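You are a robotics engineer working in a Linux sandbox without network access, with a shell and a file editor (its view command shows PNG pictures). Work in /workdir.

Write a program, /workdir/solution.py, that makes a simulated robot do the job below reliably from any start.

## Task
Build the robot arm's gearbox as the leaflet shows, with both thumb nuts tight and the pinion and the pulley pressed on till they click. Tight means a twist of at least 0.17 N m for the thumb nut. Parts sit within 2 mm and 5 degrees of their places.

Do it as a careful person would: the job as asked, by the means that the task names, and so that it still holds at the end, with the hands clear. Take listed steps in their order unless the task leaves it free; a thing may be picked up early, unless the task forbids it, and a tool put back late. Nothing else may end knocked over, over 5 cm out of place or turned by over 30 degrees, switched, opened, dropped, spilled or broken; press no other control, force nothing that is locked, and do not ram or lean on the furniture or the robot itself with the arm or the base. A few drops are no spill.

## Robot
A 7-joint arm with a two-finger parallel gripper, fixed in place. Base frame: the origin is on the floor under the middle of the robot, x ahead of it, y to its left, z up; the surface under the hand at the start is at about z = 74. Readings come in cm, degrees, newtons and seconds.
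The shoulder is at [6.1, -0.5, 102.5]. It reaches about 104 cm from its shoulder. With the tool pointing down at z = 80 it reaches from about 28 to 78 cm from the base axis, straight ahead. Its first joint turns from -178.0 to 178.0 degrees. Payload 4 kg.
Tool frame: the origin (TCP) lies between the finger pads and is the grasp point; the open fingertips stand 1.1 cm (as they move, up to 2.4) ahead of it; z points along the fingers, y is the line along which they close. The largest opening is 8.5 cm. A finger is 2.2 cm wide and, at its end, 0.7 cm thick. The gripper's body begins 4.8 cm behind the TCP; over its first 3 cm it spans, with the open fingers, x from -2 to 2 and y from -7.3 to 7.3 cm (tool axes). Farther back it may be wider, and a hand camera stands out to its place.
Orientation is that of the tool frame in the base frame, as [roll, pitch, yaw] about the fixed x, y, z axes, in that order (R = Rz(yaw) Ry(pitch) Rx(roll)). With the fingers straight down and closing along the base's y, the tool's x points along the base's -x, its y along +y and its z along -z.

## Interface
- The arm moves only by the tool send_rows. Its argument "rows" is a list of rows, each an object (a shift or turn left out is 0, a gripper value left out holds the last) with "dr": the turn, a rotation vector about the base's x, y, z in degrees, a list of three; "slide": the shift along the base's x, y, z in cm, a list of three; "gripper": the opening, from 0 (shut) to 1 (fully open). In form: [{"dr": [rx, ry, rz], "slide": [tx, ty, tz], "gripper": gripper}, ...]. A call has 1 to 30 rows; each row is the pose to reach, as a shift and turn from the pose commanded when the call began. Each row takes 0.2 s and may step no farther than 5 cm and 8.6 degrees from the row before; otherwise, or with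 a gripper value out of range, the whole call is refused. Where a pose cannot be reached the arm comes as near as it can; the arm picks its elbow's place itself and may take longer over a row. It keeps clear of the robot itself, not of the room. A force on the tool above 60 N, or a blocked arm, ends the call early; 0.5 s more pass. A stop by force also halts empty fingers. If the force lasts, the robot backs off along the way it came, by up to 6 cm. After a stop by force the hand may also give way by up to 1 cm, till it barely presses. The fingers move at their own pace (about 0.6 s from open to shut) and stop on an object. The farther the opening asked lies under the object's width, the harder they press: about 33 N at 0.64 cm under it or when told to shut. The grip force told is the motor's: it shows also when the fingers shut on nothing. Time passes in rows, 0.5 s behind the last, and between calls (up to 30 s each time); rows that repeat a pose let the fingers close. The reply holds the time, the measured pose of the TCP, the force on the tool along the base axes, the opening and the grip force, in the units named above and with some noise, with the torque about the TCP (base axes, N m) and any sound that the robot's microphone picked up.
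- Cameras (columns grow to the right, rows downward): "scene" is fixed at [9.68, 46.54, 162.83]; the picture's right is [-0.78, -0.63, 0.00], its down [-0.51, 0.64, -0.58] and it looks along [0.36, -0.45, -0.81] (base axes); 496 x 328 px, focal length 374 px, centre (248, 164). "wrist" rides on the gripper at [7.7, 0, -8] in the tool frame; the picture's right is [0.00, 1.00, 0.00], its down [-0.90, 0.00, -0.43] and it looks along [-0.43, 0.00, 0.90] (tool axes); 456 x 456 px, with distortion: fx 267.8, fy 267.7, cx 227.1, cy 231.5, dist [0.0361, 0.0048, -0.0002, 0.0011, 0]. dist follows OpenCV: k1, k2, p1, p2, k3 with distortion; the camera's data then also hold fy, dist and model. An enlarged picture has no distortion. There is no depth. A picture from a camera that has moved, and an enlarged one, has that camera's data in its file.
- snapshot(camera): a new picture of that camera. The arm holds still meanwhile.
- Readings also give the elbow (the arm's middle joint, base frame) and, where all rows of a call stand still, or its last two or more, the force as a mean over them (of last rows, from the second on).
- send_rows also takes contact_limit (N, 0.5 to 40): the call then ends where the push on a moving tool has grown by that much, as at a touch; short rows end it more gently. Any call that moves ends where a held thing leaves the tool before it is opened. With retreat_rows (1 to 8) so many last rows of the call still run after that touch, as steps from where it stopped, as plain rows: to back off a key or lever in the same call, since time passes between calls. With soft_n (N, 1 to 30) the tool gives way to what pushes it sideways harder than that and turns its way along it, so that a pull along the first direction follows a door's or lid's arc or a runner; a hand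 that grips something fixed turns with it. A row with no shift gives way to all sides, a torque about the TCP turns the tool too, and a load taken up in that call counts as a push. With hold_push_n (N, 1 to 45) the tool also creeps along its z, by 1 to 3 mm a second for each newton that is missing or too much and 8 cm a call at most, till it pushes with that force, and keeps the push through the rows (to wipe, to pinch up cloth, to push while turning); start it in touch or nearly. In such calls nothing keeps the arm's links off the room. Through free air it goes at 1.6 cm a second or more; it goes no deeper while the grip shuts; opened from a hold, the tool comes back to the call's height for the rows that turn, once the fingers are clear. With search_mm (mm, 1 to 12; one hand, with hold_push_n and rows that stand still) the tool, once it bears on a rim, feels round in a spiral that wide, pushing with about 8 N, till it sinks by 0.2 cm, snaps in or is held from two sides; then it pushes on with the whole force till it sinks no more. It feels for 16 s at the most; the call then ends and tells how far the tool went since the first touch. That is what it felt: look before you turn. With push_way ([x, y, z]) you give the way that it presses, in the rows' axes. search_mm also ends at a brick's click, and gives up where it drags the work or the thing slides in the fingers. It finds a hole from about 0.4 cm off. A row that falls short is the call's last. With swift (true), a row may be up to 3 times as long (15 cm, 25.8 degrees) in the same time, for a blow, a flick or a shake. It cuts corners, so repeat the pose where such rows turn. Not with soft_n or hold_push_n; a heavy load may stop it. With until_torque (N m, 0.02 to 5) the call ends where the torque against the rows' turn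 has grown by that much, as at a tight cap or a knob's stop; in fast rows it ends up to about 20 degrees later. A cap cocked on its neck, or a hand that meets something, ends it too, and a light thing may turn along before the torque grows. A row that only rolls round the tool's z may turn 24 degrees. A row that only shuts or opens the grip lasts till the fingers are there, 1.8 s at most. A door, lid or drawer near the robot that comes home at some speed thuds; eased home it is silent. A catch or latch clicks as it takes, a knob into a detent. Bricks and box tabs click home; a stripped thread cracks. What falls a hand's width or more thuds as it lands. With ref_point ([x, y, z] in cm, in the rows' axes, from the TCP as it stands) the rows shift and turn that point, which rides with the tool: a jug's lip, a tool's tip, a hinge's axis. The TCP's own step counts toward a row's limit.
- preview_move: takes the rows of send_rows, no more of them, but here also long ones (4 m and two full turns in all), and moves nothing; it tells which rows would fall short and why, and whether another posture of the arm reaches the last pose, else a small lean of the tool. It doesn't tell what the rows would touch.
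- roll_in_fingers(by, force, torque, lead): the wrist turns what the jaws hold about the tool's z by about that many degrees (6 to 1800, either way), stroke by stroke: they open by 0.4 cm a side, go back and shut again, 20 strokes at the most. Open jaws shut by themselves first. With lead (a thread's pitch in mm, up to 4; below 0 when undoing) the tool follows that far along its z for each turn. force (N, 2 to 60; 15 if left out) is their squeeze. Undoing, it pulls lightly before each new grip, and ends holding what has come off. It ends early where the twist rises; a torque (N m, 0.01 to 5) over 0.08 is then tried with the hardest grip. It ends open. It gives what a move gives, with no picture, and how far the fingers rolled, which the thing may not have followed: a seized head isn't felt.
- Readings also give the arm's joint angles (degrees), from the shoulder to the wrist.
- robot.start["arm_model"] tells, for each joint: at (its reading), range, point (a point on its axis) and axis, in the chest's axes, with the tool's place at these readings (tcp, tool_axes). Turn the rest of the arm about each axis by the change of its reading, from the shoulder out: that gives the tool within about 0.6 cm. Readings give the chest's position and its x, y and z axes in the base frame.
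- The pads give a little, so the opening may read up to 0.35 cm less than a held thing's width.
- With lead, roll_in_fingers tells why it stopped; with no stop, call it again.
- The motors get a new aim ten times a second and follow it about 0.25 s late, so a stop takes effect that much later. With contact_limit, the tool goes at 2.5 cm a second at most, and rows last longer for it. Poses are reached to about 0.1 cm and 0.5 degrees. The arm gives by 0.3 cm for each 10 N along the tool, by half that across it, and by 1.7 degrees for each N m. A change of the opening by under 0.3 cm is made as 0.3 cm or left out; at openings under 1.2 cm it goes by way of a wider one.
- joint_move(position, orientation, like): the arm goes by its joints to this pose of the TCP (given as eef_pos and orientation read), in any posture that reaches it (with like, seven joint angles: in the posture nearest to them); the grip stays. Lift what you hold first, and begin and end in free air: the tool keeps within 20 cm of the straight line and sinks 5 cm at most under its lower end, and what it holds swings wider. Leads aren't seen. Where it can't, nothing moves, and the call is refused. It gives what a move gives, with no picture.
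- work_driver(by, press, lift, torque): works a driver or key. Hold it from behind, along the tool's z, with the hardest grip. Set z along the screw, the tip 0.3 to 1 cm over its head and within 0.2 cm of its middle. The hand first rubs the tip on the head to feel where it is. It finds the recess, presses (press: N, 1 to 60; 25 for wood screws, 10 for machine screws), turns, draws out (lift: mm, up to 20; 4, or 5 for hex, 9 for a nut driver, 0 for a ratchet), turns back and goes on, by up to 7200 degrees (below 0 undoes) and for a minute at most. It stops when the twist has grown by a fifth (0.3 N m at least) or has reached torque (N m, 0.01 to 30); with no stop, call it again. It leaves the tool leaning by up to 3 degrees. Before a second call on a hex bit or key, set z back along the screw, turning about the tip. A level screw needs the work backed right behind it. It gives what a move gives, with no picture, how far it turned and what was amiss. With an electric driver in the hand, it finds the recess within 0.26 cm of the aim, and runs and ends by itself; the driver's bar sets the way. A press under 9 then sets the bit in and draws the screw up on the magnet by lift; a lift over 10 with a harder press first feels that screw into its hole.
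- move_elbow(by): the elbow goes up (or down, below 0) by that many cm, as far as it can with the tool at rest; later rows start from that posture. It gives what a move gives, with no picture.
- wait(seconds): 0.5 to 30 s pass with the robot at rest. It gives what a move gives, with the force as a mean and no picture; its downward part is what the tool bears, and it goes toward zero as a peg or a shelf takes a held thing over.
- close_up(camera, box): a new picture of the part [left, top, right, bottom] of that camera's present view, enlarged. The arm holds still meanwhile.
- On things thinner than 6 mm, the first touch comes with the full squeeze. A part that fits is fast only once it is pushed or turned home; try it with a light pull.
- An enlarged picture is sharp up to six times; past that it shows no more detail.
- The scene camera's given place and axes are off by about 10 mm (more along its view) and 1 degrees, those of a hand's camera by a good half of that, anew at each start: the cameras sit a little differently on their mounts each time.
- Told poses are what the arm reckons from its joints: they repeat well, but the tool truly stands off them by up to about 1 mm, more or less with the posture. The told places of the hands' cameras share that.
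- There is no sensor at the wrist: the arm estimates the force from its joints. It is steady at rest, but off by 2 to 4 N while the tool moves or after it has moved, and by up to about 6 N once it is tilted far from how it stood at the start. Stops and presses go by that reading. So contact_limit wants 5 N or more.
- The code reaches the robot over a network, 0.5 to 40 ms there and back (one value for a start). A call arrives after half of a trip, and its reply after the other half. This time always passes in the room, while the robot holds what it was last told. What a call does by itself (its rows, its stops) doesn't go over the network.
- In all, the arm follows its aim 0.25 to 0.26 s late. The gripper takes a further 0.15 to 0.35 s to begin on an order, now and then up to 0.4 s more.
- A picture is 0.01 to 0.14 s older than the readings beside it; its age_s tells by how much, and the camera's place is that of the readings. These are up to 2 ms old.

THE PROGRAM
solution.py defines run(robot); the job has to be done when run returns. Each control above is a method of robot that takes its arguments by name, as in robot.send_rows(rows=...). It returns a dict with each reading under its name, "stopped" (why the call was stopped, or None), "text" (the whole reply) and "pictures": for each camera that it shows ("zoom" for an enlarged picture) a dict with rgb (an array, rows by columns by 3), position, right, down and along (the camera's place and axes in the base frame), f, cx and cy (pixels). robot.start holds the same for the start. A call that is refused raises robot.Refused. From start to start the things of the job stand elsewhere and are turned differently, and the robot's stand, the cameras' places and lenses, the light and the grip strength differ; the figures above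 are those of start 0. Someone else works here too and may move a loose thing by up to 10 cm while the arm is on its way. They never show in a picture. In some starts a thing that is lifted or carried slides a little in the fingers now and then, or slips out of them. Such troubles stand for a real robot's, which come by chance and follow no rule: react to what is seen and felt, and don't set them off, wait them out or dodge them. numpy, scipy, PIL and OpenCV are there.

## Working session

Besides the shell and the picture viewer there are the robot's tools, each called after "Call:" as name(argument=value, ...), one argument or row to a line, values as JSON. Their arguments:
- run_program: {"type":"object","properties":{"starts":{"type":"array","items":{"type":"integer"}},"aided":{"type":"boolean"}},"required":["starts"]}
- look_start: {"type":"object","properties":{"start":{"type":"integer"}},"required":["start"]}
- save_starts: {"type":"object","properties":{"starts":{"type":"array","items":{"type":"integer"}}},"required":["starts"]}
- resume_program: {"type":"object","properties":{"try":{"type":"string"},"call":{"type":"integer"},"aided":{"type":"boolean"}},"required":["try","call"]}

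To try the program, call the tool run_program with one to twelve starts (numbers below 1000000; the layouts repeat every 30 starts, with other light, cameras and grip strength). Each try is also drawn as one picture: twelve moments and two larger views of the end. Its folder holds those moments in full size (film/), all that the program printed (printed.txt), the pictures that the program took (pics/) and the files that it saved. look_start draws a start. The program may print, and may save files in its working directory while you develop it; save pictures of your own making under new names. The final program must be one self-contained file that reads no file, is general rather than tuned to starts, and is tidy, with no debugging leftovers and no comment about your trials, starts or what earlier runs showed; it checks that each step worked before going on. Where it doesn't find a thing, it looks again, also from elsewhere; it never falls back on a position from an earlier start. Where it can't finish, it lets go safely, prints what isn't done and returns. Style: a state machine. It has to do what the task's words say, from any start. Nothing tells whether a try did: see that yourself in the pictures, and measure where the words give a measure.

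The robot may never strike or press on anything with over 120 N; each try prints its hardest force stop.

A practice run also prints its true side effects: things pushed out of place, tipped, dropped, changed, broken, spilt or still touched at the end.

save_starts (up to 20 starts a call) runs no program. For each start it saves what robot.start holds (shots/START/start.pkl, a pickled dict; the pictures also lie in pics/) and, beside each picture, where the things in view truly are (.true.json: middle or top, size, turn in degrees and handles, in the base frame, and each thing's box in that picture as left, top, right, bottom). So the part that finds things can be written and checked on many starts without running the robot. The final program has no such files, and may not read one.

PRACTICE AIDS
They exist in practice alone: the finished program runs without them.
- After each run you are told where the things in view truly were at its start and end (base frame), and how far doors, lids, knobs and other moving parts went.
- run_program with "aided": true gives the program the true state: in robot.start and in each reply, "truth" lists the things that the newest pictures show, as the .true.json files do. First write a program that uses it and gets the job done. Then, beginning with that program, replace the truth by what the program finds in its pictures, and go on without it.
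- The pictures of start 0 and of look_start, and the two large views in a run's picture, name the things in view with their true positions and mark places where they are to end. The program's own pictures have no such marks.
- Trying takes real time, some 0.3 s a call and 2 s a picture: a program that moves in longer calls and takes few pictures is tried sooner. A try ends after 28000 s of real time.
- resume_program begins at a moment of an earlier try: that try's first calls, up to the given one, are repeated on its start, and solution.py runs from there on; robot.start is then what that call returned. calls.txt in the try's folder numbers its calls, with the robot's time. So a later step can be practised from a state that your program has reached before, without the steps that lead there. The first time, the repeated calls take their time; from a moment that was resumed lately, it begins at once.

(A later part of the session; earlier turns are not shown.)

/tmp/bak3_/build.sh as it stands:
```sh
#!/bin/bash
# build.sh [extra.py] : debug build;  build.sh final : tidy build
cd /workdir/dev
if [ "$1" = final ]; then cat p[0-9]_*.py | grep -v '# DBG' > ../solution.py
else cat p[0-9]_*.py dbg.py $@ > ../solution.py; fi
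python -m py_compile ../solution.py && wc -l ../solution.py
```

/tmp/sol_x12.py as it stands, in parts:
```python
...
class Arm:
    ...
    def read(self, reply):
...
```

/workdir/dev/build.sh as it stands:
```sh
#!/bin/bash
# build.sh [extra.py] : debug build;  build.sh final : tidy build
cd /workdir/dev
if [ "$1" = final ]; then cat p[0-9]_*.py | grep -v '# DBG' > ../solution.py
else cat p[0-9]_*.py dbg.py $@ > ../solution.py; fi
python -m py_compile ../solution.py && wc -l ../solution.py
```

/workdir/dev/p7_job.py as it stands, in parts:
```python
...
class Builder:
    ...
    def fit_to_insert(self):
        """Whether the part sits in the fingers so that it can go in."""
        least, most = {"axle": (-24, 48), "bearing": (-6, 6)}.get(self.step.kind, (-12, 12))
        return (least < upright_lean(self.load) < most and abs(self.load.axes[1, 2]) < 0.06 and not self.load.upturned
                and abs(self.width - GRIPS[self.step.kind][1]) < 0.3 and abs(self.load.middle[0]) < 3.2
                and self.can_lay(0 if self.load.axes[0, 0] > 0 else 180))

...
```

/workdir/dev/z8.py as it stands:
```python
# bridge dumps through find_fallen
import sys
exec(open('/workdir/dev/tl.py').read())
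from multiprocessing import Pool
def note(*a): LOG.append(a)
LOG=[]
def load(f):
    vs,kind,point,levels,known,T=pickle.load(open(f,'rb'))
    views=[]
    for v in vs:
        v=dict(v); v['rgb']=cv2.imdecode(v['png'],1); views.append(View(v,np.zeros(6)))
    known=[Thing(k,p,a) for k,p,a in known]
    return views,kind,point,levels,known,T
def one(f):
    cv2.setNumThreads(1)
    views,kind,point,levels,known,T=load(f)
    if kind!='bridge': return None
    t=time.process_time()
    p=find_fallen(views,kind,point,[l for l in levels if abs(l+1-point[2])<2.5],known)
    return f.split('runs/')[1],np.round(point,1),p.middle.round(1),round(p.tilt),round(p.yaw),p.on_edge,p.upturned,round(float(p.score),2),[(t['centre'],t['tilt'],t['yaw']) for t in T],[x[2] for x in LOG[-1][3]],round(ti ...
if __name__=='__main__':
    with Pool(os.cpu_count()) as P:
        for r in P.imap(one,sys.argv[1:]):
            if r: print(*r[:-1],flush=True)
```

```bash
cd /workdir/runs; for r in 049_start11 050_start8; do echo == $r; awk '/-- fetch thumb nut 1/{exit} {print}' $r/log.txt | grep -v "template\|identify\|ELBOW\|^\[[0-9]*\]       \|rack \[\|fallen" | cut -c1-210; done
```

```text
== 049_start11
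[2] -- survey pinion
[2] -- search bridge
[4] bridge [53.52 21.4  74.  ] -29.11 0.64
[12] exam [53.42 21.38 74.47] 0.31 1.06 T []
[12] -- fetch bridge
[15] rim 0.03 0.81
[15] look [0.02 0.02 0.06] 0.81 1.15 lean 0.00
[15] -- pick bridge
[16] grasp Grasp(cost=np.float64(3.0070731056641793), station=(array([51.26, 22.61, 76.42]), np.float64(-29.237858416781048), 0), width=4.8, opening=5.3999999999999995) laying (np.float64(0.0), np.float64(0.006
[19] grip 4.80 [ 2.51 -0.01  2.39] 0.77
[20] -- aim bridge
[20] -- set_down bridge
[21] HELD [53.43 21.43 77.54] 0.37 [ 2.51 -0.01  1.89] [([53.4, 21.4, 77.5], 180, -30.0)]
[24] load [ 2.51 -0.01  2.39] 0.77 firm [-0. -0. -0.] 0.76 sunk [-0. -0. -0.] 0.76
[27] laid [45.72 38.25 74.51] -0.04 0.40 lean 0.00 [ 0.05  0.04 -0.04] False [ 28.4  53.4 -23.3  82.7  25.   48.9  74.3]
[29] -- fetch bridge
[32] rim 0.03 0.72
[32] look [0.08 0.05 0.  ] 0.72 1.03 lean 45.90
[32] -- pick bridge
[33] grasp Grasp(cost=np.float64(-2.349997371745218), station=(array([46.65, 37.43, 76.42]), np.float64(133.9764439596408), 46), width=4.8, opening=6.199999999999999) laying (np.float64(46.0), np.float64(0.3066
[36] grip 4.80 [-0.87 -0.02  2.54] 0.74
[37] -- turn_over bridge
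[39] load [-0.87 -0.02  2.54] 0.74 firm [ 0.  0. -0.] 0.72 sunk [-0.04  0.04 -0.07] 0.68
[41] stood [46.97 45.33 84.44] 0.03 90.19 [-0.5  1.5 -1.9] [83.5 66.  38.9 55.2  8.  76.7 74.1]
[46] -- set_down bridge
[47] HELD [48.97 43.59 84.53] 0.34 [0.66 0.   2.01] [([48.9, 43.6, 84.5], 0, -42.0)]
[52] laid [42.97 40.93 74.49] -0.03 0.41 lean -33.50 [ 0.08  0.05 -0.11] False [ 37.4  58.9  14.3  77.1 -48.4  68.1 -42.1]
[54] -- fetch bridge
[57] rim 0.70 0.77
[57] look [ 0.02  0.04 -0.01] 0.77 1.10 lean -0.20
[57] -- pick bridge
[60] grasp Grasp(cost=np.float64(-1.2002968467944193), station=(array([43.  , 40.96, 76.37]), np.float64(137.9026589047245), 0), width=4.8, opening=6.199999999999999) laying (np.float64(0.0), np.float64(0.0)) [
[63] grip 4.80 [ 0.03 -0.01  2.39] 0.75
[64] -- aim bridge
[68] load [ 0.03 -0.01  2.39] 0.75 firm [-0.   -0.    0.01] 0.73 sunk [-0.   -0.    0.01] 0.73
[69] box [ 0.01 -0.01  0.  ] -0.14 0.38
[69] -- insert bridge
[73] insert [-0.01 -0.01 -0.01] [-3.2 -0.4  1.2] True
[75] -- fasten bridge
[75] -- check bridge
[77] box [-0.    0.04 -0.  ] 0.05 0.61
[77] fits [(0.0, 0.75), (0.0, 0.75)]
[77] loose 1.07 1.07 1.07
[77] check 0.00 1.96 0.75 1.07 T [([49.9, 12.8, 84.4], 0, [-0.0, 0.0, 10.4])]
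== 050_start8
[2] -- survey pinion
[2] -- search bridge
[4] bridge [50.75 18.81 74.  ] 65.38 0.31
[13] exam [53.35 28.93 76.43] 61.62 0.90 T [([53.3, 28.9, 76.4], 62, [-5.4, 5.9, 2.3])]
[13] -- fetch bridge
[13] -- pick bridge
[13] -- shove bridge
[15] shove [52.52 29.18 81.19] 52.55 0 [7. 0. 0.]
[20] TROUBLE the fingers could not get round the bridge None T [([53.3, 28.3, 74.9], 9, [-5.5, 6.5, 0.8])]
[20] -- recover bridge
[22] -- search bridge
[24] bridge [53.27 28.37 74.  ] 173.91 0.64
[32] exam [53.41 28.34 74.98] 9.95 0.67 T [([53.3, 28.3, 74.9], 9, [-5.5, 6.5, 0.8])]
[39] exam [53.41 28.35 74.98] 9.92 0.80 T [([53.3, 28.3, 74.9], 9, [-5.5, 6.5, 0.8])]
[39] -- fetch bridge
[39] -- shove bridge
[42] shove [53.41 28.35 78.28] -69.07 0 [2.5 0.  0. ]
[47] TROUBLE the fingers could not get round the bridge None T [([55.9, 28.4, 74.9], 10, [-8.1, 6.2, 0.8])]
[47] -- recover bridge
[49] -- search bridge
[51] bridge [55.85 28.4  74.  ] 175.19 0.66
[59] exam [55.94 28.37 75.02] 10.60 0.88 T [([55.9, 28.4, 74.9], 10, [-8.1, 6.2, 0.8])]
[59] -- fetch bridge
[62] rim 0.76 0.75
[62] look [ 0.01 -0.01  0.01] 0.76 1.08 lean 0.00
[62] -- pick bridge
[63] grasp Grasp(cost=np.float64(4.009171219261475), station=(array([59.94, 28.07, 76.92]), np.float64(355.17064734827125), 0), width=4.8, opening=6.199999999999999) laying (np.float64(0.0), np.float64(0.211986
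[66] grip 4.92 [-4.06 -0.06  2.38] 0.70
[67] -- aim bridge
[67] -- set_down bridge
[68] HELD [55.97 28.45 78.1 ] 10.60 [-4.06  0.03  1.89] [([55.9, 28.4, 78.0], 10, 175.0)]
[71] laid [60.65  7.7  75.  ] 0.05 10.50 lean 0.00 [0.1  0.04 0.04] True [  3.7  51.6 -15.1  82.5  15.9  47.9  73.9]
[73] -- search bridge
[75] bridge [60.79  7.7  74.  ] -82.15 0.80
[82] exam [60.73  7.63 74.58] 0.15 1.17 T [([60.7, 7.6, 74.5], 0)]
[82] -- fetch bridge
[85] rim 0.71 0.77
[85] look [-0.    0.    0.01] 0.77 1.10 lean 0.10
[85] -- pick bridge
[86] grasp Grasp(cost=np.float64(-1.2004457281745349), station=(array([60.72,  7.64, 76.47]), np.float64(97.82741954512588), 0), width=4.8, opening=6.199999999999999) laying (np.float64(0.0), np.float64(0.00305
[89] grip 4.79 [0.04 0.01 2.38] 0.75
[90] -- aim bridge
[92] load [0.04 0.01 2.38] 0.75 firm [0. 0. 0.] 0.70 sunk [0. 0. 0.] 0.70
[93] box [ 0.05  0.11 -0.  ] -0.20 0.38
[93] -- insert bridge
[97] insert [ 0.03  0.02 -0.01] [-1.4 -0.9  4.3] False
[99] -- fasten bridge
[99] -- check bridge
[101] box [-0.02 -0.02  0.  ] -0.20 0.51
[101] fits [(-0.0, 0.71), (-0.0, 0.71)]
[101] loose 1.02 1.02 1.02
[101] check -0.00 0.37 0.71 1.02 T [([48.2, 35.1, 84.4], 0, [0.1, 0.0, 10.3])]
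```

```bash
cd /workdir/dev; sed -i 's/abs(self.load.middle\[0\]) < 3.2/abs(self.load.middle[0]) < 2.2/' p7_job.py; cat > /tmp/sel.py <<'E'
import glob,re,os
neg,pos=[],[]
for d in sorted(glob.glob('/workdir/runs/048_*')):
    L=open(d+'/log.txt').read()
    seen=set()
    for m in re.finditer(r'\[(\d+)\] fallen bridge.*\n\[\d+\] exam \[(.*?)\] (\S+) (\S+) T',L):
        n,p,t,s=int(m.group(1)),tuple(round(float(x)/3) for x in m.group(2).split()),float(m.group(3)),float(m.group(4))
        if p in seen or (d.endswith('start8') and n>443) or (d.endswith('start0') and 480<n<580): continue
        seen.add(p); (pos if s>0.64 else neg).append((s,'%s/e%03d.pkl'%(d,n),t))
neg.sort(reverse=True); pos.sort()
sel=neg[:24]+pos[:20]
open('/tmp/sel.txt','w').write('\n'.join(f for _,f,_ in sel)); 
for s,f,t in sel: print(f.split('runs/')[1],s,t,end=' | ')
E
python /tmp/sel.py; echo; timeout 570 python z8.py $(cat /tmp/sel.txt) | cut -c1-200
```

```text
048_start11/e612.pkl 0.44 1.6 | 048_start11/e706.pkl 0.3 1.14 | 048_start11/e860.pkl 0.28 9.63 | 048_start11/e519.pkl 0.28 1.13 | 048_start11/e526.pkl 0.25 5.45 | 048_start11/e1108.pkl 0.23 0.42 | 048_start0/e580.pkl 0.23 20.11 | 048_start11/e547.pkl 0.22 0.22 | 048_start11/e841.pkl 0.2 0.09 | 048_start11/e645.pkl 0.2 0.07 | 048_start11/e1094.pkl 0.2 11.14 | 048_start11/e721.pkl 0.19 17.01 | 048_start11/e540.pkl 0.19 10.71 | 048_start11/e1657.pkl 0.19 6.96 | 048_start11/e1209.pkl 0.19 0.25 | 048_start0/e610.pkl 0.19 0.32 | 048_start11/e533.pkl 0.18 0.09 | 048_start11/e1471.pkl 0.16 0.16 | 048_start0/e603.pkl 0.16 0.12 | 048_start0/e595.pkl 0.16 0.22 | 048_start11/e665.pkl 0.14 0.11 | 048_start0/e622.pkl 0.88 17.43 | 048_start0/e646.pkl 0.88 2.14 | 048_start8/e405.pkl 0.94 7.46 | 048_start14/e362.pkl 0.98 2.11 | 048_start5/e375.pkl 1.02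 0.82 | 048_start5/e325.pkl 1.05 0.37 | 048_start11/e417.pkl 1.07 0.25 | 048_start19/e488.pkl 1.07 2.76 | 048_start5/e473.pkl 1.07 0.84 | 048_start14/e338.pkl 1.11 0.28 | 048_start19/e394.pkl 1.11 0.06 | 048_start0/e331.pkl 1.12 0.38 | 048_start0/e399.pkl 1.12 0.72 | 048_start11/e350.pkl 1.12 0.17 | 048_start14/e493.pkl 1.12 0.47 | 048_start5/e426.pkl 1.12 0.73 | 048_start8/e351.pkl 1.14 0.53 | 048_start0/e418.pkl 1.15 0.72 | 048_start11/e391.pkl 1.15 0.25 | 048_start8/e332.pkl 1.15 0.45 | 
048_start11/e612.pkl [ 71.8 -54.1  75. ] [ 65.5 -49.6  74.4] 2 -180 False True 0.44 [] [0.44, 0.39, -0.16] 21.2
048_start11/e706.pkl [52.3 12.  81.2] [52.  16.9 80.7] 1 151 False True 0.3 [] [0.3, 0.18, 0.26] 25.1
048_start11/e860.pkl [52.6 -6.7 76.8] [ 49.6 -11.1  78.3] 93 84 True True 0.3 [] [0.14, 0.13, 0.13, 0.27, 0.3] 38.2
048_start11/e519.pkl [52.3 12.  81.2] [54.6 15.5 80.7] 1 -29 False True 0.28 [] [0.28, 0.18, 0.27] 25.9
048_start11/e526.pkl [47.6 13.6 81.2] [53.3 21.3 75.6] 6 -30 False True 0.38 [] [0.2, 0.38, 0.31] 26.1
048_start11/e1108.pkl [53.2 -0.8 76.8] [54.2 -8.6 74.8] 87 83 True False 0.33 [] [0.23, 0.19, 0.21, 0.19, 0.33] 39.5
048_start0/e580.pkl [52.7  5.6 81.2] [56.9  2.3 80.2] 14 3 False False 0.4 [([65.6, 2.4, 77.6], 18, 180.0)] [0.19, 0.4, 0.29] 25.7
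048_start11/e547.pkl [53.2 -0.8 76.8] [58.1  3.1 75. ] 68 72 True False 0.24 [] [0.22, 0.19, 0.22, 0.19, 0.24] 39.7
048_start11/e841.pkl [60.3 71.1 75. ] [64.8 68.1 77.4] 45 -180 True True 0.2 [] [0.2, 0.19, 0.2] 22.4
048_start11/e645.pkl [60.3 70.8 75. ] [64.6 68.2 74.5] 0 178 False False 0.2 [] [0.2, 0.15, 0.2] 21.0
048_start11/e1094.pkl [57.  10.3 81.2] [52.1 16.8 82.5] 87 -24 True False 0.25 [] [0.16, 0.2, 0.25] 26.2
048_start11/e721.pkl [57.  10.3 81.2] [52.5 15.9 82.9] 37 158 True True 0.19 [] [0.15, 0.19, 0.19] 26.6
048_start11/e540.pkl [42.9 15.3 81.2] [50.9 18.  83.8] 70 160 True False 0.26 [] [0.16, 0.21, 0.26] 24.7
048_start11/e1657.pkl [42.9 15.3 81.2] [50.8 18.1 83.8] 69 161 True False 0.26 [] [0.14, 0.23, 0.26] 24.2
048_start11/e1209.pkl [60.5 70.8 75. ] [64.8 68.1 77.3] 44 -180 True True 0.2 [] [0.19, 0.13, 0.2] 21.9
048_start0/e610.pkl [ 58.6 -19.6  76.8] [ 54.6 -23.2  75. ] 0 94 False True 0.19 [([65.6, 2.4, 77.6], 18, 180.0)] [0.18, 0.15, 0.19, 0.12, 0.18] 37.6
048_start11/e533.pkl [57.  10.3 81.2] [52.3 16.9 81.8] 43 158 True True 0.2 [] [0.18, 0.16, 0.2] 25.4
048_start11/e1471.pkl [42.9 15.3 81.2] [50.6 17.9 83.3] 69 159 True False 0.28 [] [0.16, 0.23, 0.28] 23.9
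048_start0/e603.pkl [52.7 -4.4 81.2] [57.2  0.6 81.2] 91 -88 True False 0.23 [([65.6, 2.4, 77.6], 18, 180.0)] [0.16, 0.13, 0.23] 24.8
048_start0/e595.pkl [52.7 10.6 81.2] [46.7 11.7 76.2] 103 88 True False 0.25 [([65.6, 2.4, 77.6], 18, 180.0)] [0.16, 0.15, 0.25] 26.1
048_start11/e665.pkl [52.6 -6.7 76.8] [49.7 -9.9 78.6] 93 83 True False 0.29 [] [0.14, 0.14, 0.13, 0.1, 0.29] 38.9
048_start0/e622.pkl [61.4  3.8 75. ] [65.7  2.5 77.6] 17 180 False False 0.88 [([65.6, 2.4, 77.6], 18, 180.0)] [0.25, 0.88, 0.3] 26.5
048_start0/e646.pkl [66.   3.1 74.5] [65.9  3.  74.9] 2 -178 False False 0.88 [([65.8, 3.0, 74.9], 2, -178.0)] [0.79, 0.88, 0.47] 25.8
048_start8/e405.pkl [55.8 25.1 74.5] [55.9 25.3 75.8] 7 -135 False False 0.94 [([55.8, 25.3, 75.7], 8, -135.0)] [0.45, 0.94, 0.61] 25.4
048_start14/e362.pkl [63.1 17.8 74.5] [63.  17.8 74.9] 2 -149 False True 0.98 [([63.0, 17.7, 74.9], 178, -149.0)] [0.77, 0.98, 0.55] 25.5
048_start5/e375.pkl [51.9 30.6 74.5] [52.  30.5 74.5] 1 164 False True 1.02 [([51.9, 30.6, 74.5], 180, 164.0)] [1.02, 0.88, 0.64] 25.6
048_start5/e325.pkl [74.6 14.8 74.5] [74.5 14.8 74.5] 0 -95 False True 1.05 [] [1.05, 0.9, 0.72] 25.0
048_start11/e417.pkl [53.5 21.4 74.5] [53.4 21.4 74.5] 0 -29 False True 1.07 [] [1.07, 0.91, 0.6] 26.2
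048_start19/e488.pkl [64.1 -7.7 74.5] [63.9 -7.6 76.1] 3 -22 False False 1.07 [([63.9, -7.6, 76.2], 3, -22.0)] [0.29, 1.07, 0.44, 0.9, 0.65] 35.9
048_start5/e473.pkl [38.6 41.6 74.5] [38.7 41.5 74.5] 1 147 False True 1.07 [([38.7, 41.5, 74.5], 180, 147.0)] [1.07, 0.94, 0.62] 23.2
048_start14/e338.pkl [62.4 20.1 74.5] [62.3 20.1 74.5] 0 -130 False False 1.11 [([62.3, 20.0, 74.5], 0, -130.0)] [1.11, 0.91, 0.57] 24.0
048_start19/e394.pkl [ 57.7 -24.7  74.5] [ 57.7 -24.8  74.5] 0 6 False False 1.11 [([57.6, -24.8, 74.5], 0, 6.0)] [1.11, 0.9, 0.57] 21.5
048_start0/e331.pkl [61.7  3.  74.5] [61.6  3.  74.5] 0 -100 False True 1.12 [] [1.12, 0.98, 0.9] 26.0
048_start0/e399.pkl [44.2  3.1 74.5] [44.1  3.1 74.4] 1 -91 False True 1.12 [([44.0, 3.0, 74.5], 180, -91.0)] [1.12, 0.89, 0.62] 26.3
048_start11/e350.pkl [64.6 15.9 74.5] [64.5 15.8 74.5] 0 -28 False False 1.12 [([64.5, 15.8, 74.5], 0, -28.0)] [1.12, 0.99, 0.61] 25.9
048_start14/e493.pkl [54.9 20.6 74.5] [54.9 20.5 74.5] 0 117 False True 1.12 [] [1.12, 0.91, 0.77] 25.4
048_start5/e426.pkl [52.7 32.4 74.5] [52.7 32.3 74.5] 1 144 False True 1.12 [] [1.12, 0.98, 0.62] 25.4
048_start8/e351.pkl [61.3 19.2 74.5] [61.2 19.1 74.5] 1 -112 False True 1.14 [] [1.14, 1.01, 0.66] 25.2
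048_start0/e418.pkl [41.8  3.1 74.5] [41.7  3.1 74.4] 1 -90 False True 1.15 [([41.6, 3.1, 74.5], 180, -90.0)] [1.15, 0.91, 0.59] 26.0
048_start11/e391.pkl [46.4 38.6 74.5] [46.3 38.5 74.5] 0 -44 False False 1.15 [([46.3, 38.5, 74.5], 0, -44.0)] [1.15, 1.01, 0.93] 24.6
```

```bash
cd /workdir/dev; ./build.sh final; python /tmp/unused.py; awk 'length>120' ../solution.py; grep -n "DBG\|note(\|sketch(\|truth\|open(" ../solution.py; cp ../solution.py final_v4.py; cp p*.py bak8/; md5sum ../solution.py
```

```text
2260 ../solution.py
once __post_init__
attrs never read set()
undefined set()
c89fb53cfcb3e4c94fc553e5e2f47331  ../solution.py
```

Call:
run_program(
  starts=[103,104,105,106,107,108,109,110,112,113,114,115],
  aided=false,
)

```text
start 103: the program ran to its end; ended at 1118 s after 474 calls; force stops 0; side effects: none; picture: runs/051_start103/film.png
truly, at the start (base frame, cm): gearbox frame middle [51.5, 1.5, 80.0], turned -94.0 degrees; steel axle middle [51.8, -14.1, 77.3], turned -105.0 degrees; steel axle middle [50.7, -18.3, 77.3], turned -105.0 degrees; steel axle middle [49.5, -22.6, 77.3], turned -105.0 degrees; double gear middle [72.0, 20.6, 75.1], turned 10.0 degrees; double gear middle [76.4, 10.6, 75.1], turned -104.0 degrees; output gear middle [48.6, 29.5, 76.0], turned -36.0 degrees; short spacer middle [68.2, 4.5, 74.6], turned 72.0 degrees; short spacer middle [53.6, -29.0, 74.6], turned 140.0 degrees; long spacer middle [43.2, -20.6, 75.2], turned -26.0 degrees; pillar middle [79.6, -19.2, 75.8], turned 131.0 degrees; pillar middle [77.5, -12.8, 75.8], turned -111.0 degrees; gearbox bridge middle [66.8, -9.7, 74.5], turned -115.0 degrees; ball bearing middle [56.6, 23.0, 74.5], turned -38.0 degrees; motor pinion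 middle [70.5, 27.5, 74.7], turned 64.0 degrees; thumb nut middle [68.5, -28.9, 74.7], turned 172.0 degrees
truly, at the end (base frame, cm): gearbox frame middle [51.4, 1.4, 80.0], turned -94.0 degrees; steel axle middle [51.6, 3.6, 81.9], turned 40.0 degrees; steel axle middle [51.4, 0.2, 81.9], turned 41.0 degrees; double gear middle [51.4, 0.2, 82.6], turned 116.0 degrees; double gear middle [51.6, 3.6, 81.4], turned -94.0 degrees; output gear middle [51.1, -3.2, 84.7], turned 13.0 degrees; pillar middle [50.8, -7.8, 82.0], turned 56.0 degrees; gearbox bridge middle [51.5, 1.4, 84.4], turned -94.0 degrees; ball bearing middle [51.1, -3.1, 84.9], turned 163.0 degrees; thumb nut middle [50.7, -7.8, 85.6], turned 85.0 degrees; thumb nut middle [52.1, 10.6, 85.6], turned -1.0 degrees; belt pulley middle [51.1, -3.2, 86.3], turned -119.0 degrees; axle rack middle [50.7, -18.3, 74.9], turned -105.0 degrees
gear on axle 2: stopped in row 9: the held thing left the tool; the commanded pose is now the measured one
bearing: stopped in row 6: the held thing left the tool; the commanded pose is now the measured one
The gearbox is built.

start 104: the program ran to its end; ended at 1151 s after 481 calls; force stops 0; side effects: none; picture: runs/051_start104/film.png
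truly, at the start (base frame, cm): gearbox frame middle [47.7, 15.2, 80.0], turned 126.0 degrees; steel axle middle [63.0, 3.1, 77.3], turned -90.0 degrees; steel axle middle [62.9, -1.3, 77.3], turned -90.0 degrees; steel axle middle [62.9, -5.7, 77.3], turned -90.0 degrees; double gear middle [67.1, 54.5, 75.1], turned -107.0 degrees; double gear middle [59.4, 48.1, 75.1], turned -175.0 degrees; output gear middle [38.5, 33.3, 76.0], turned 157.0 degrees; short spacer middle [59.9, 15.2, 74.6], turned -20.0 degrees; short spacer middle [72.5, -5.2, 74.6], turned -18.0 degrees; long spacer middle [36.8, -4.5, 75.2], turned 76.0 degrees; pillar middle [43.6, -2.5, 75.8], turned 46.0 degrees; pillar middle [69.5, 2.4, 75.8], turned -154.0 degrees; gearbox bridge middle [65.7, 19.6, 74.5], turned -90.0 degrees; ball bearing middle [67.0, 36.2, 74.5], turned 151.0 degrees; motor pinion middle [60.1, 29.8, 74.7], turned 157.0 degrees; thumb nut middle [70.7, -8.9, 74.7], turned -92.0 degrees
truly, at the end (base frame, cm): gearbox frame middle [47.5, 15.1, 80.0], turned 127.0 degrees; steel axle middle [48.9, 13.4, 81.9], turned 166.0 degrees; steel axle middle [46.8, 16.1, 81.9], turned -93.0 degrees; double gear middle [46.8, 16.1, 82.6], turned 160.0 degrees; double gear middle [48.9, 13.4, 81.4], turned 82.0 degrees; output gear middle [44.8, 18.7, 84.7], turned 53.0 degrees; gearbox bridge middle [47.6, 15.1, 84.4], turned 127.0 degrees; ball bearing middle [44.8, 18.7, 84.9], turned 75.0 degrees; thumb nut middle [42.0, 22.4, 85.6], turned -154.0 degrees; thumb nut middle [53.1, 7.8, 85.6], turned 63.0 degrees; belt pulley middle [44.8, 18.7, 86.3], turned 83.0 degrees; axle rack middle [62.9, -1.3, 74.9], turned -90.0 degrees
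spacer on axle 1: stopped in row 9: the held thing left the tool; the commanded pose is now the measured one
bearing: the bearing did not come up
The gearbox is built.

start 105: the program ran to its end; ended at 1211 s after 561 calls; force stops 0; side effects: none; picture: runs/051_start105/film.png
truly, at the start (base frame, cm): gearbox frame middle [45.3, 8.4, 80.0], turned -166.0 degrees; steel axle middle [64.0, -3.5, 77.3], turned -101.0 degrees; steel axle middle [63.1, -7.8, 77.3], turned -101.0 degrees; steel axle middle [62.3, -12.1, 77.3], turned -101.0 degrees; double gear middle [47.7, 34.0, 75.1], turned -165.0 degrees; double gear middle [87.2, 36.3, 75.1], turned -5.0 degrees; output gear middle [66.5, 37.1, 76.0], turned -105.0 degrees; short spacer middle [50.4, 19.9, 74.6], turned 94.0 degrees; short spacer middle [54.9, -11.1, 74.6], turned -26.0 degrees; long spacer middle [41.9, -11.9, 75.2], turned -44.0 degrees; pillar middle [69.2, -5.9, 75.8], turned 28.0 degrees; pillar middle [47.2, -19.9, 75.8], turned 82.0 degrees; gearbox bridge middle [69.8, 14.7, 74.5], turned -94.0 degrees; ball bearing middle [60.0, 5.0, 74.5], turned -3.0 degrees; motor pinion middle [71.7, 43.5, 74.7], turned -25.0 degrees; thumb nut middle [72.3, -15.0, 74.7], turned 168.0 degrees
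truly, at the end (base frame, cm): gearbox frame middle [45.2, 8.6, 80.0], turned -167.0 degrees; steel axle middle [47.4, 9.1, 81.9], turned -127.0 degrees; steel axle middle [44.1, 8.3, 81.9], turned -126.0 degrees; double gear middle [47.4, 9.1, 81.4], turned 163.0 degrees; double gear middle [44.1, 8.3, 82.6], turned 117.0 degrees; output gear middle [40.8, 7.5, 84.7], turned -120.0 degrees; pillar middle [54.2, 10.6, 82.0], turned 81.0 degrees; pillar middle [36.3, 6.5, 82.0], turned 117.0 degrees; gearbox bridge middle [45.2, 8.5, 84.4], turned -167.0 degrees; ball bearing middle [40.8, 7.5, 84.9], turned 4.0 degrees; motor pinion middle [50.7, 9.8, 81.0], turned -59.0 degrees; thumb nut middle [54.2, 10.7, 85.6], turned -160.0 degrees; thumb nut middle [36.3, 6.4, 85.6], turned -77.0 degrees; belt pulley middle [40.8, 7.5, 86.3], turned 80.0 degrees; axle rack middle [63.1, -7.8, 74.9], turned -101.0 degrees
gear on axle 1: the fingers missed the double gear
spacer on axle 1: stopped in row 8: the held thing left the tool; the commanded pose is now the measured one
The gearbox is built.

start 106: the program ran to its end; ended at 1086 s after 466 calls; force stops 0; side effects: none; picture: runs/051_start106/film.png
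truly, at the start (base frame, cm): gearbox frame middle [59.7, 9.2, 80.0], turned 75.0 degrees; steel axle middle [51.2, -12.4, 77.3], turned -68.0 degrees; steel axle middle [52.8, -16.5, 77.3], turned -68.0 degrees; steel axle middle [54.5, -20.5, 77.3], turned -68.0 degrees; double gear middle [47.9, 20.3, 75.1], turned 54.0 degrees; double gear middle [50.9, 43.4, 75.1], turned -90.0 degrees; output gear middle [63.2, 46.9, 76.0], turned 46.0 degrees; short spacer middle [42.9, -17.7, 74.6], turned 105.0 degrees; short spacer middle [44.6, 0.9, 74.6], turned -75.0 degrees; long spacer middle [67.0, -20.3, 75.2], turned 172.0 degrees; pillar middle [61.6, -12.9, 75.8], turned -139.0 degrees; pillar middle [77.7, -5.3, 75.8], turned 50.0 degrees; gearbox bridge middle [72.8, 8.5, 74.5], turned -79.0 degrees; ball bearing middle [78.9, 33.0, 74.5], turned 172.0 degrees; motor pinion middle [54.4, 37.5, 74.7], turned 169.0 degrees; thumb nut middle [73.2, -6.8, 74.7], turned 17.0 degrees
truly, at the end (base frame, cm): gearbox frame middle [60.0, 8.9, 80.0], turned 73.0 degrees; steel axle middle [59.4, 6.8, 81.9], turned 27.0 degrees; steel axle middle [60.4, 10.1, 81.9], turned 24.0 degrees; double gear middle [59.4, 6.8, 81.4], turned 102.0 degrees; double gear middle [60.3, 10.0, 82.6], turned -74.0 degrees; output gear middle [61.3, 13.3, 84.7], turned 74.0 degrees; pillar middle [57.3, 0.2, 82.0], turned -50.0 degrees; gearbox bridge middle [60.0, 8.9, 84.4], turned 73.0 degrees; ball bearing middle [61.3, 13.3, 84.9], turned -138.0 degrees; thumb nut middle [57.3, 0.2, 85.6], turned 122.0 degrees; thumb nut middle [62.7, 17.7, 85.6], turned 37.0 degrees; belt pulley middle [61.3, 13.3, 86.3], turned -27.0 degrees; axle rack middle [52.8, -16.5, 74.9], turned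 -68.0 degrees
pillar 2: the gearbox was not where it had been
The gearbox is built.

start 107: the program ran to its end; ended at 1048 s after 462 calls; force stops 0; side effects: none; picture: runs/051_start107/film.png
truly, at the start (base frame, cm): gearbox frame middle [43.5, 10.9, 80.0], turned 171.0 degrees; steel axle middle [37.3, -2.0, 77.3], turned -68.0 degrees; steel axle middle [38.9, -6.1, 77.3], turned -68.0 degrees; steel axle middle [40.5, -10.2, 77.3], turned -68.0 degrees; double gear middle [53.4, 24.9, 75.1], turned -20.0 degrees; double gear middle [44.0, 41.0, 75.1], turned -113.0 degrees; output gear middle [59.2, 53.0, 76.0], turned -107.0 degrees; short spacer middle [57.2, 8.7, 74.6], turned 105.0 degrees; short spacer middle [50.8, 19.0, 74.6], turned -63.0 degrees; long spacer middle [68.6, -1.4, 75.2], turned -123.0 degrees; pillar middle [60.4, 23.4, 75.8], turned 35.0 degrees; pillar middle [68.3, -12.9, 75.8], turned 97.0 degrees; gearbox bridge middle [53.9, -21.0, 74.5], turned 106.0 degrees; ball bearing middle [64.7, 14.4, 74.5], turned -128.0 degrees; motor pinion middle [34.4, 22.2, 74.7], turned -118.0 degrees; thumb nut middle [64.5, -5.8, 74.7], turned -130.0 degrees
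truly, at the end (base frame, cm): gearbox frame middle [43.1, 10.7, 80.0], turned 169.0 degrees; steel axle middle [45.3, 10.3, 81.9], turned -60.0 degrees; steel axle middle [41.9, 10.9, 81.9], turned -60.0 degrees; double gear middle [45.3, 10.3, 81.4], turned -41.0 degrees; double gear middle [41.9, 10.9, 82.6], turned -161.0 degrees; output gear middle [38.6, 11.5, 84.7], turned -158.0 degrees; gearbox bridge middle [43.1, 10.7, 84.4], turned 169.0 degrees; ball bearing middle [38.6, 11.5, 84.9], turned -148.0 degrees; thumb nut middle [34.1, 12.4, 85.6], turned -148.0 degrees; thumb nut middle [52.2, 9.0, 85.6], turned 30.0 degrees; belt pulley middle [38.6, 11.5, 86.3], turned 22.0 degrees; axle rack middle [38.9, -6.1, 74.9], turned -68.0 degrees
pinion: the fingers missed the pinion
The gearbox is built.

start 108: the program ran to its end; ended at 1098 s after 480 calls; force stops 0; side effects: none; picture: runs/051_start108/film.png
truly, at the start (base frame, cm): gearbox frame middle [57.5, 23.0, 80.0], turned -90.0 degrees; steel axle middle [66.8, 7.8, 77.3], turned -100.0 degrees; steel axle middle [66.1, 3.4, 77.3], turned -100.0 degrees; steel axle middle [65.3, -0.9, 77.3], turned -100.0 degrees; double gear middle [45.3, 27.5, 75.1], turned 61.0 degrees; double gear middle [54.2, 45.9, 75.1], turned 30.0 degrees; output gear middle [75.0, 15.5, 76.0], turned -109.0 degrees; short spacer middle [77.9, 30.7, 74.6], turned -88.0 degrees; short spacer middle [48.1, 17.8, 74.6], turned -137.0 degrees; long spacer middle [47.4, 12.3, 75.2], turned -106.0 degrees; pillar middle [57.1, -12.3, 75.8], turned -1.0 degrees; pillar middle [59.2, -6.8, 75.8], turned 83.0 degrees; gearbox bridge middle [66.7, 24.8, 74.5], turned -96.0 degrees; ball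 bearing middle [64.9, 51.2, 74.5], turned -66.0 degrees; motor pinion middle [65.2, 43.9, 74.7], turned -31.0 degrees; thumb nut middle [52.6, 6.0, 74.7], turned 127.0 degrees
truly, at the end (base frame, cm): gearbox frame middle [57.4, 22.9, 80.0], turned -91.0 degrees; steel axle middle [57.4, 21.7, 81.9], turned -52.0 degrees; double gear middle [57.4, 25.1, 81.4], turned 119.0 degrees; double gear middle [57.3, 21.7, 82.6], turned 90.0 degrees; output gear middle [57.2, 18.3, 84.7], turned -76.0 degrees; pillar middle [57.2, 13.7, 82.0], turned 93.0 degrees; gearbox bridge middle [57.3, 22.9, 84.4], turned -91.0 degrees; ball bearing middle [57.3, 18.3, 84.9], turned -19.0 degrees; thumb nut middle [57.5, 32.1, 85.6], turned -83.0 degrees; thumb nut middle [57.2, 13.7, 85.6], turned -23.0 degrees; belt pulley middle [57.2, 18.3, 86.3], turned -135.0 degrees; axle rack middle [66.1, 3.4, 74.9], turned -100.0 degrees
The gearbox is built.

start 109: the program ran to its end; ended at 1067 s after 457 calls; force stops 0; side effects: none; picture: runs/051_start109/film.png
truly, at the start (base frame, cm): gearbox frame middle [57.5, 18.0, 80.0], turned -90.0 degrees; steel axle middle [59.6, -2.6, 77.3], turned -85.0 degrees; steel axle middle [60.0, -7.0, 77.3], turned -85.0 degrees; steel axle middle [60.4, -11.3, 77.3], turned -85.0 degrees; double gear middle [43.0, 12.4, 75.1], turned 106.0 degrees; double gear middle [60.6, 42.0, 75.1], turned -1.0 degrees; output gear middle [73.2, 29.8, 76.0], turned -73.0 degrees; short spacer middle [50.3, 15.4, 74.6], turned -96.0 degrees; short spacer middle [65.3, -1.7, 74.6], turned -71.0 degrees; long spacer middle [70.7, -4.5, 75.2], turned -77.0 degrees; pillar middle [57.7, 3.5, 75.8], turned 115.0 degrees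; pillar middle [77.4, 17.2, 75.8], turned 102.0 degrees; gearbox bridge middle [71.3, 13.1, 74.5], turned -90.0 degrees; ball bearing middle [45.9, 21.5, 74.5], turned 5.0 degrees; motor pinion middle [41.9, 32.0, 74.7], turned -11.0 degrees; thumb nut middle [69.1, -9.9, 74.7], turned 21.0 degrees
truly, at the end (base frame, cm): gearbox frame middle [57.6, 18.0, 80.0], turned -90.0 degrees; steel axle middle [57.6, 20.2, 81.9], turned 45.0 degrees; steel axle middle [57.6, 16.8, 81.9], turned 45.0 degrees; double gear middle [57.6, 20.2, 81.4], turned 167.0 degrees; double gear middle [57.6, 16.8, 82.6], turned 59.0 degrees; output gear middle [57.6, 13.4, 84.7], turned -2.0 degrees; pillar middle [57.6, 27.2, 82.0], turned -86.0 degrees; pillar middle [57.6, 8.8, 82.0], turned 145.0 degrees; gearbox bridge middle [57.6, 18.0, 84.4], turned -90.0 degrees; ball bearing middle [57.6, 13.4, 84.9], turned 37.0 degrees; motor pinion middle [57.6, 23.6, 81.0], turned 52.0 degrees; thumb nut middle [57.6, 27.2, 85.6], turned 103.0 degrees; thumb nut middle [57.6, 8.8, 85.6], turned 135.0 degrees; belt pulley middle [57.6, 13.4, 86.3], turned 179.0 degrees; axle rack middle [60.0, -7.0, 74.9], turned -85.0 degrees
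The gearbox is built.

start 110: the program ran to its end; ended at 1018 s after 443 calls; force stops 0; side effects: none; picture: runs/051_start110/film.png
truly, at the start (base frame, cm): gearbox frame middle [55.4, 25.8, 80.0], turned -176.0 degrees; steel axle middle [64.5, 4.6, 77.3], turned -114.0 degrees; steel axle middle [62.7, 0.6, 77.3], turned -114.0 degrees; steel axle middle [60.9, -3.4, 77.3], turned -114.0 degrees; double gear middle [55.0, 12.9, 75.1], turned -2.0 degrees; double gear middle [42.1, 37.0, 75.1], turned -56.0 degrees; output gear middle [64.3, 37.7, 76.0], turned 114.0 degrees; short spacer middle [43.2, 6.6, 74.6], turned 48.0 degrees; short spacer middle [76.7, -1.3, 74.6], turned -174.0 degrees; long spacer middle [55.5, 5.1, 75.2], turned -81.0 degrees; pillar middle [65.4, -17.5, 75.8], turned -121.0 degrees; pillar middle [71.1, 24.0, 75.8], turned 88.0 degrees; gearbox bridge middle [76.5, 18.0, 74.5], turned -92.0 degrees; ball bearing middle [66.4, 10.9, 74.5], turned -175.0 degrees; motor pinion middle [72.3, 31.8, 74.7], turned -94.0 degrees; thumb nut middle [59.6, -20.1, 74.7], turned -135.0 degrees
truly, at the end (base frame, cm): gearbox frame middle [55.3, 25.8, 80.0], turned -176.0 degrees; steel axle middle [54.2, 25.7, 81.9], turned -130.0 degrees; double gear middle [57.6, 25.9, 81.4], turned 3.0 degrees; double gear middle [54.2, 25.7, 82.6], turned -101.0 degrees; output gear middle [50.8, 25.5, 84.7], turned 92.0 degrees; pillar middle [46.2, 25.2, 82.0], turned -97.0 degrees; pillar middle [64.5, 26.4, 82.0], turned 79.0 degrees; gearbox bridge middle [55.3, 25.8, 84.4], turned -176.0 degrees; ball bearing middle [50.8, 25.5, 84.9], turned 161.0 degrees; motor pinion middle [60.9, 26.1, 81.0], turned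 -68.0 degrees; thumb nut middle [46.2, 25.2, 85.6], turned -134.0 degrees; thumb nut middle [64.5, 26.4, 85.6], turned 125.0 degrees; belt pulley middle [50.8, 25.5, 86.3], turned 75.0 degrees
The gearbox is built.

start 112: the program ran to its end; ended at 1090 s after 468 calls; force stops 0; side effects: none; picture: runs/051_start112/film.png
truly, at the start (base frame, cm): gearbox frame middle [52.5, 23.0, 80.0], turned -90.0 degrees; steel axle middle [51.0, 3.2, 77.3], turned -83.0 degrees; steel axle middle [51.6, -1.1, 77.3], turned -83.0 degrees; steel axle middle [52.1, -5.5, 77.3], turned -83.0 degrees; double gear middle [38.1, 29.0, 75.1], turned -115.0 degrees; double gear middle [57.8, 48.7, 75.1], turned 166.0 degrees; output gear middle [70.7, 36.8, 76.0], turned -57.0 degrees; short spacer middle [45.7, 8.1, 74.6], turned 180.0 degrees; short spacer middle [61.7, 4.2, 74.6], turned 148.0 degrees; long spacer middle [69.5, 22.0, 75.2], turned 26.0 degrees; pillar middle [70.6, 16.8, 75.8], turned 168.0 degrees; pillar middle [38.7, 10.0, 75.8], turned 92.0 degrees; gearbox bridge middle [62.7, 17.7, 74.5], turned -86.0 degrees; ball bearing middle [45.7, 38.5, 74.5], turned 47.0 degrees; motor pinion middle [69.0, 27.0, 74.7], turned 95.0 degrees; thumb nut middle [63.5, 33.1, 74.7], turned -75.0 degrees
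truly, at the end (base frame, cm): gearbox frame middle [52.3, 22.9, 80.0], turned -90.0 degrees; steel axle middle [52.3, 25.1, 81.9], turned 46.0 degrees; steel axle middle [52.3, 21.7, 81.9], turned 60.0 degrees; double gear middle [52.3, 25.1, 81.4], turned -60.0 degrees; double gear middle [52.3, 21.7, 82.6], turned -162.0 degrees; output gear middle [52.3, 18.3, 84.7], turned 15.0 degrees; pillar middle [52.4, 32.1, 82.0], turned 159.0 degrees; gearbox bridge middle [52.3, 22.9, 84.4], turned -91.0 degrees; ball bearing middle [52.3, 18.4, 84.9], turned 37.0 degrees; thumb nut middle [52.4, 32.1, 85.6], turned -34.0 degrees; thumb nut middle [52.2, 13.7, 85.6], turned -59.0 degrees; belt pulley middle [52.3, 18.3, 86.3], turned -132.0 degrees; axle rack middle [51.6, -1.1, 74.9], turned -83.0 degrees
axle 3: the axle did not come up
The gearbox is built.

start 113: the program ran to its end; ended at 1261 s after 542 calls; force stops 0; side effects: none; picture: runs/051_start113/film.png
truly, at the start (base frame, cm): gearbox frame middle [57.5, 18.0, 80.0], turned -90.0 degrees; steel axle middle [47.0, 0.2, 77.3], turned -76.0 degrees; steel axle middle [48.1, -4.0, 77.3], turned -76.0 degrees; steel axle middle [49.2, -8.3, 77.3], turned -76.0 degrees; double gear middle [36.2, 23.1, 75.1], turned -96.0 degrees; double gear middle [62.5, 48.4, 75.1], turned -112.0 degrees; output gear middle [44.7, 46.5, 76.0], turned 32.0 degrees; short spacer middle [66.0, -2.3, 74.6], turned 179.0 degrees; short spacer middle [56.7, -7.4, 74.6], turned 115.0 degrees; long spacer middle [74.7, -13.6, 75.2], turned 94.0 degrees; pillar middle [72.6, -8.3, 75.8], turned -157.0 degrees; pillar middle [69.1, -13.6, 75.8], turned 134.0 degrees; gearbox bridge middle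 [71.3, 19.6, 74.5], turned -126.0 degrees; ball bearing middle [72.0, 38.2, 74.5], turned 114.0 degrees; motor pinion middle [77.3, 47.4, 74.7], turned 107.0 degrees; thumb nut middle [59.7, 2.9, 74.7], turned -131.0 degrees
truly, at the end (base frame, cm): gearbox frame middle [57.5, 18.0, 80.0], turned -90.0 degrees; steel axle middle [57.5, 20.2, 81.9], turned 44.0 degrees; steel axle middle [57.5, 16.8, 81.9], turned 42.0 degrees; double gear middle [57.5, 20.2, 81.4], turned -59.0 degrees; double gear middle [57.6, 16.8, 82.6], turned -57.0 degrees; output gear middle [57.5, 13.4, 84.7], turned 76.0 degrees; pillar middle [57.6, 8.8, 82.0], turned -125.0 degrees; gearbox bridge middle [57.6, 18.0, 84.4], turned -90.0 degrees; ball bearing middle [57.5, 13.4, 84.9], turned 174.0 degrees; thumb nut middle [57.6, 8.8, 85.6], turned 3.0 degrees; thumb nut middle [57.5, 27.2, 85.6], turned 60.0 degrees; belt pulley middle [57.5, 13.4, 86.3], turned 176.0 degrees; axle rack middle [48.1, -4.1, 74.9], turned -76.0 degrees
axle 3: the axle met something on its way down
bridge: stopped in row 5: the held thing left the tool; the commanded pose is now the measured one
The gearbox is built.

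start 114: the program ran to its end; ended at 1111 s after 473 calls; force stops 0; side effects: none; picture: runs/051_start114/film.png
truly, at the start (base frame, cm): gearbox frame middle [45.5, 2.5, 80.0], turned 23.0 degrees; steel axle middle [54.8, -12.3, 77.3], turned -92.0 degrees; steel axle middle [54.7, -16.7, 77.3], turned -92.0 degrees; steel axle middle [54.5, -21.0, 77.3], turned -92.0 degrees; double gear middle [67.8, 25.4, 75.1], turned 18.0 degrees; double gear middle [33.5, 32.8, 75.1], turned -48.0 degrees; output gear middle [58.9, 45.3, 76.0], turned 150.0 degrees; short spacer middle [61.4, -20.0, 74.6], turned 159.0 degrees; short spacer middle [70.4, -16.9, 74.6], turned -164.0 degrees; long spacer middle [45.6, -13.2, 75.2], turned 101.0 degrees; pillar middle [44.6, -23.8, 75.8], turned 38.0 degrees; pillar middle [42.7, -9.0, 75.8], turned 37.0 degrees; gearbox bridge middle [67.5, -0.4, 74.5], turned -127.0 degrees; ball bearing middle [58.6, 27.6, 74.5], turned 170.0 degrees; motor pinion middle [43.5, 22.3, 74.7], turned 134.0 degrees; thumb nut middle [38.2, -23.4, 74.7], turned -171.0 degrees
truly, at the end (base frame, cm): gearbox frame middle [45.4, 2.6, 80.0], turned 23.0 degrees; steel axle middle [43.4, 1.8, 81.9], turned -20.0 degrees; steel axle middle [46.5, 3.1, 81.9], turned -10.0 degrees; double gear middle [43.4, 1.8, 81.4], turned 23.0 degrees; double gear middle [46.5, 3.1, 82.6], turned -83.0 degrees; output gear middle [49.7, 4.4, 84.7], turned 142.0 degrees; gearbox bridge middle [45.4, 2.6, 84.4], turned 23.0 degrees; ball bearing middle [49.7, 4.4, 84.9], turned 163.0 degrees; thumb nut middle [53.9, 6.2, 85.6], turned -128.0 degrees; thumb nut middle [36.9, -0.9, 85.6], turned 120.0 degrees; belt pulley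 middle [49.7, 4.4, 86.3], turned -52.0 degrees; axle rack middle [54.7, -16.7, 74.9], turned -92.0 degrees
truly, parts that move: motor shaft turns from 0 (shut) to 360 (open) degrees: 0 at the start, 0 to 0 on the way, 0 at the end
spacer on axle 1: stopped in row 8: the held thing left the tool; the commanded pose is now the measured one
bridge: stopped in row 5: the held thing left the tool; the commanded pose is now the measured one
The gearbox is built.

start 115: the program ran to its end; ended at 1006 s after 433 calls; force stops 0; side effects: none; picture: runs/051_start115/film.png
truly, at the start (base frame, cm): gearbox frame middle [44.5, 11.0, 80.0], turned -6.0 degrees; steel axle middle [52.2, -2.5, 77.3], turned -74.0 degrees; steel axle middle [53.4, -6.8, 77.3], turned -74.0 degrees; steel axle middle [54.6, -11.0, 77.3], turned -74.0 degrees; double gear middle [40.6, 23.4, 75.1], turned 99.0 degrees; double gear middle [48.3, 30.8, 75.1], turned 176.0 degrees; output gear middle [55.0, 20.8, 76.0], turned -98.0 degrees; short spacer middle [66.5, -1.6, 74.6], turned -11.0 degrees; short spacer middle [73.1, -5.2, 74.6], turned -17.0 degrees; long spacer middle [68.3, -9.6, 75.2], turned 103.0 degrees; pillar middle [37.1, 2.7, 75.8], turned 28.0 degrees; pillar middle [60.0, -5.1, 75.8], turned -20.0 degrees; gearbox bridge middle [62.8, 14.0, 74.5], turned -85.0 degrees; ball bearing middle [55.1, 43.0, 74.5], turned 82.0 degrees; motor pinion middle [72.4, 11.2, 74.7], turned 150.0 degrees; thumb nut middle [72.2, 18.9, 74.7], turned -30.0 degrees
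truly, at the end (base frame, cm): gearbox frame middle [44.5, 11.0, 80.0], turned -6.0 degrees; steel axle middle [42.3, 11.2, 81.9], turned -50.0 degrees; steel axle middle [45.7, 10.9, 81.9], turned -50.0 degrees; double gear middle [42.3, 11.2, 81.4], turned 69.0 degrees; double gear middle [45.6, 10.9, 82.6], turned 143.0 degrees; output gear middle [49.1, 10.5, 84.7], turned -127.0 degrees; pillar middle [35.3, 11.9, 82.0], turned 85.0 degrees; gearbox bridge middle [44.5, 11.0, 84.4], turned -6.0 degrees; ball bearing middle [49.1, 10.5, 84.9], turned 37.0 degrees; motor pinion middle [38.9, 11.6, 81.0], turned -6.0 degrees; thumb nut middle [35.3, 12.0, 85.6], turned 152.0 degrees; thumb nut middle [53.6, 10.1, 85.6], turned -19.0 degrees; belt pulley middle [49.1, 10.5, 86.3], turned 171.0 degrees; axle rack middle [53.4, -6.7, 74.9], turned -74.0 degrees
The gearbox is built.
```

```bash
cd /workdir/runs; ls 051_start103 051_start103/film; python - <<'E'
import cv2
im=cv2.imread('/workdir/runs/051_start103/film.png'); print(im.shape)
E
tail -12 051_start103/calls.txt; ls 051_start103/pics | tail -8
```

```text
051_start103:
calls.txt
film
film.png
pics
printed.txt
solution.py

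051_start103/film:
00_0s.png
01_45s.png
02_76s.png
03_111s.png
04_157s.png
05_224s.png
06_282s.png
07_403s.png
08_557s.png
09_878s.png
10_1000s.png
11_1118s.png
(1000, 1280, 3)
463 1096.0 s send_rows
464 1097.1 s send_rows
465 1098.8 s send_rows
466 1099.6 s send_rows
467 1101.1 s send_rows
468 1103.8 s send_rows
469 1107.2 s send_rows
470 1110.5 s send_rows
471 1112.4 s send_rows
472 1113.9 s send_rows
473 1113.9 s close_up
474 1117.6 s send_rows
507_zoom.json
507_zoom.png
510_zoom.json
510_zoom.png
511_zoom.json
511_zoom.png
526_zoom.json
526_zoom.png
```

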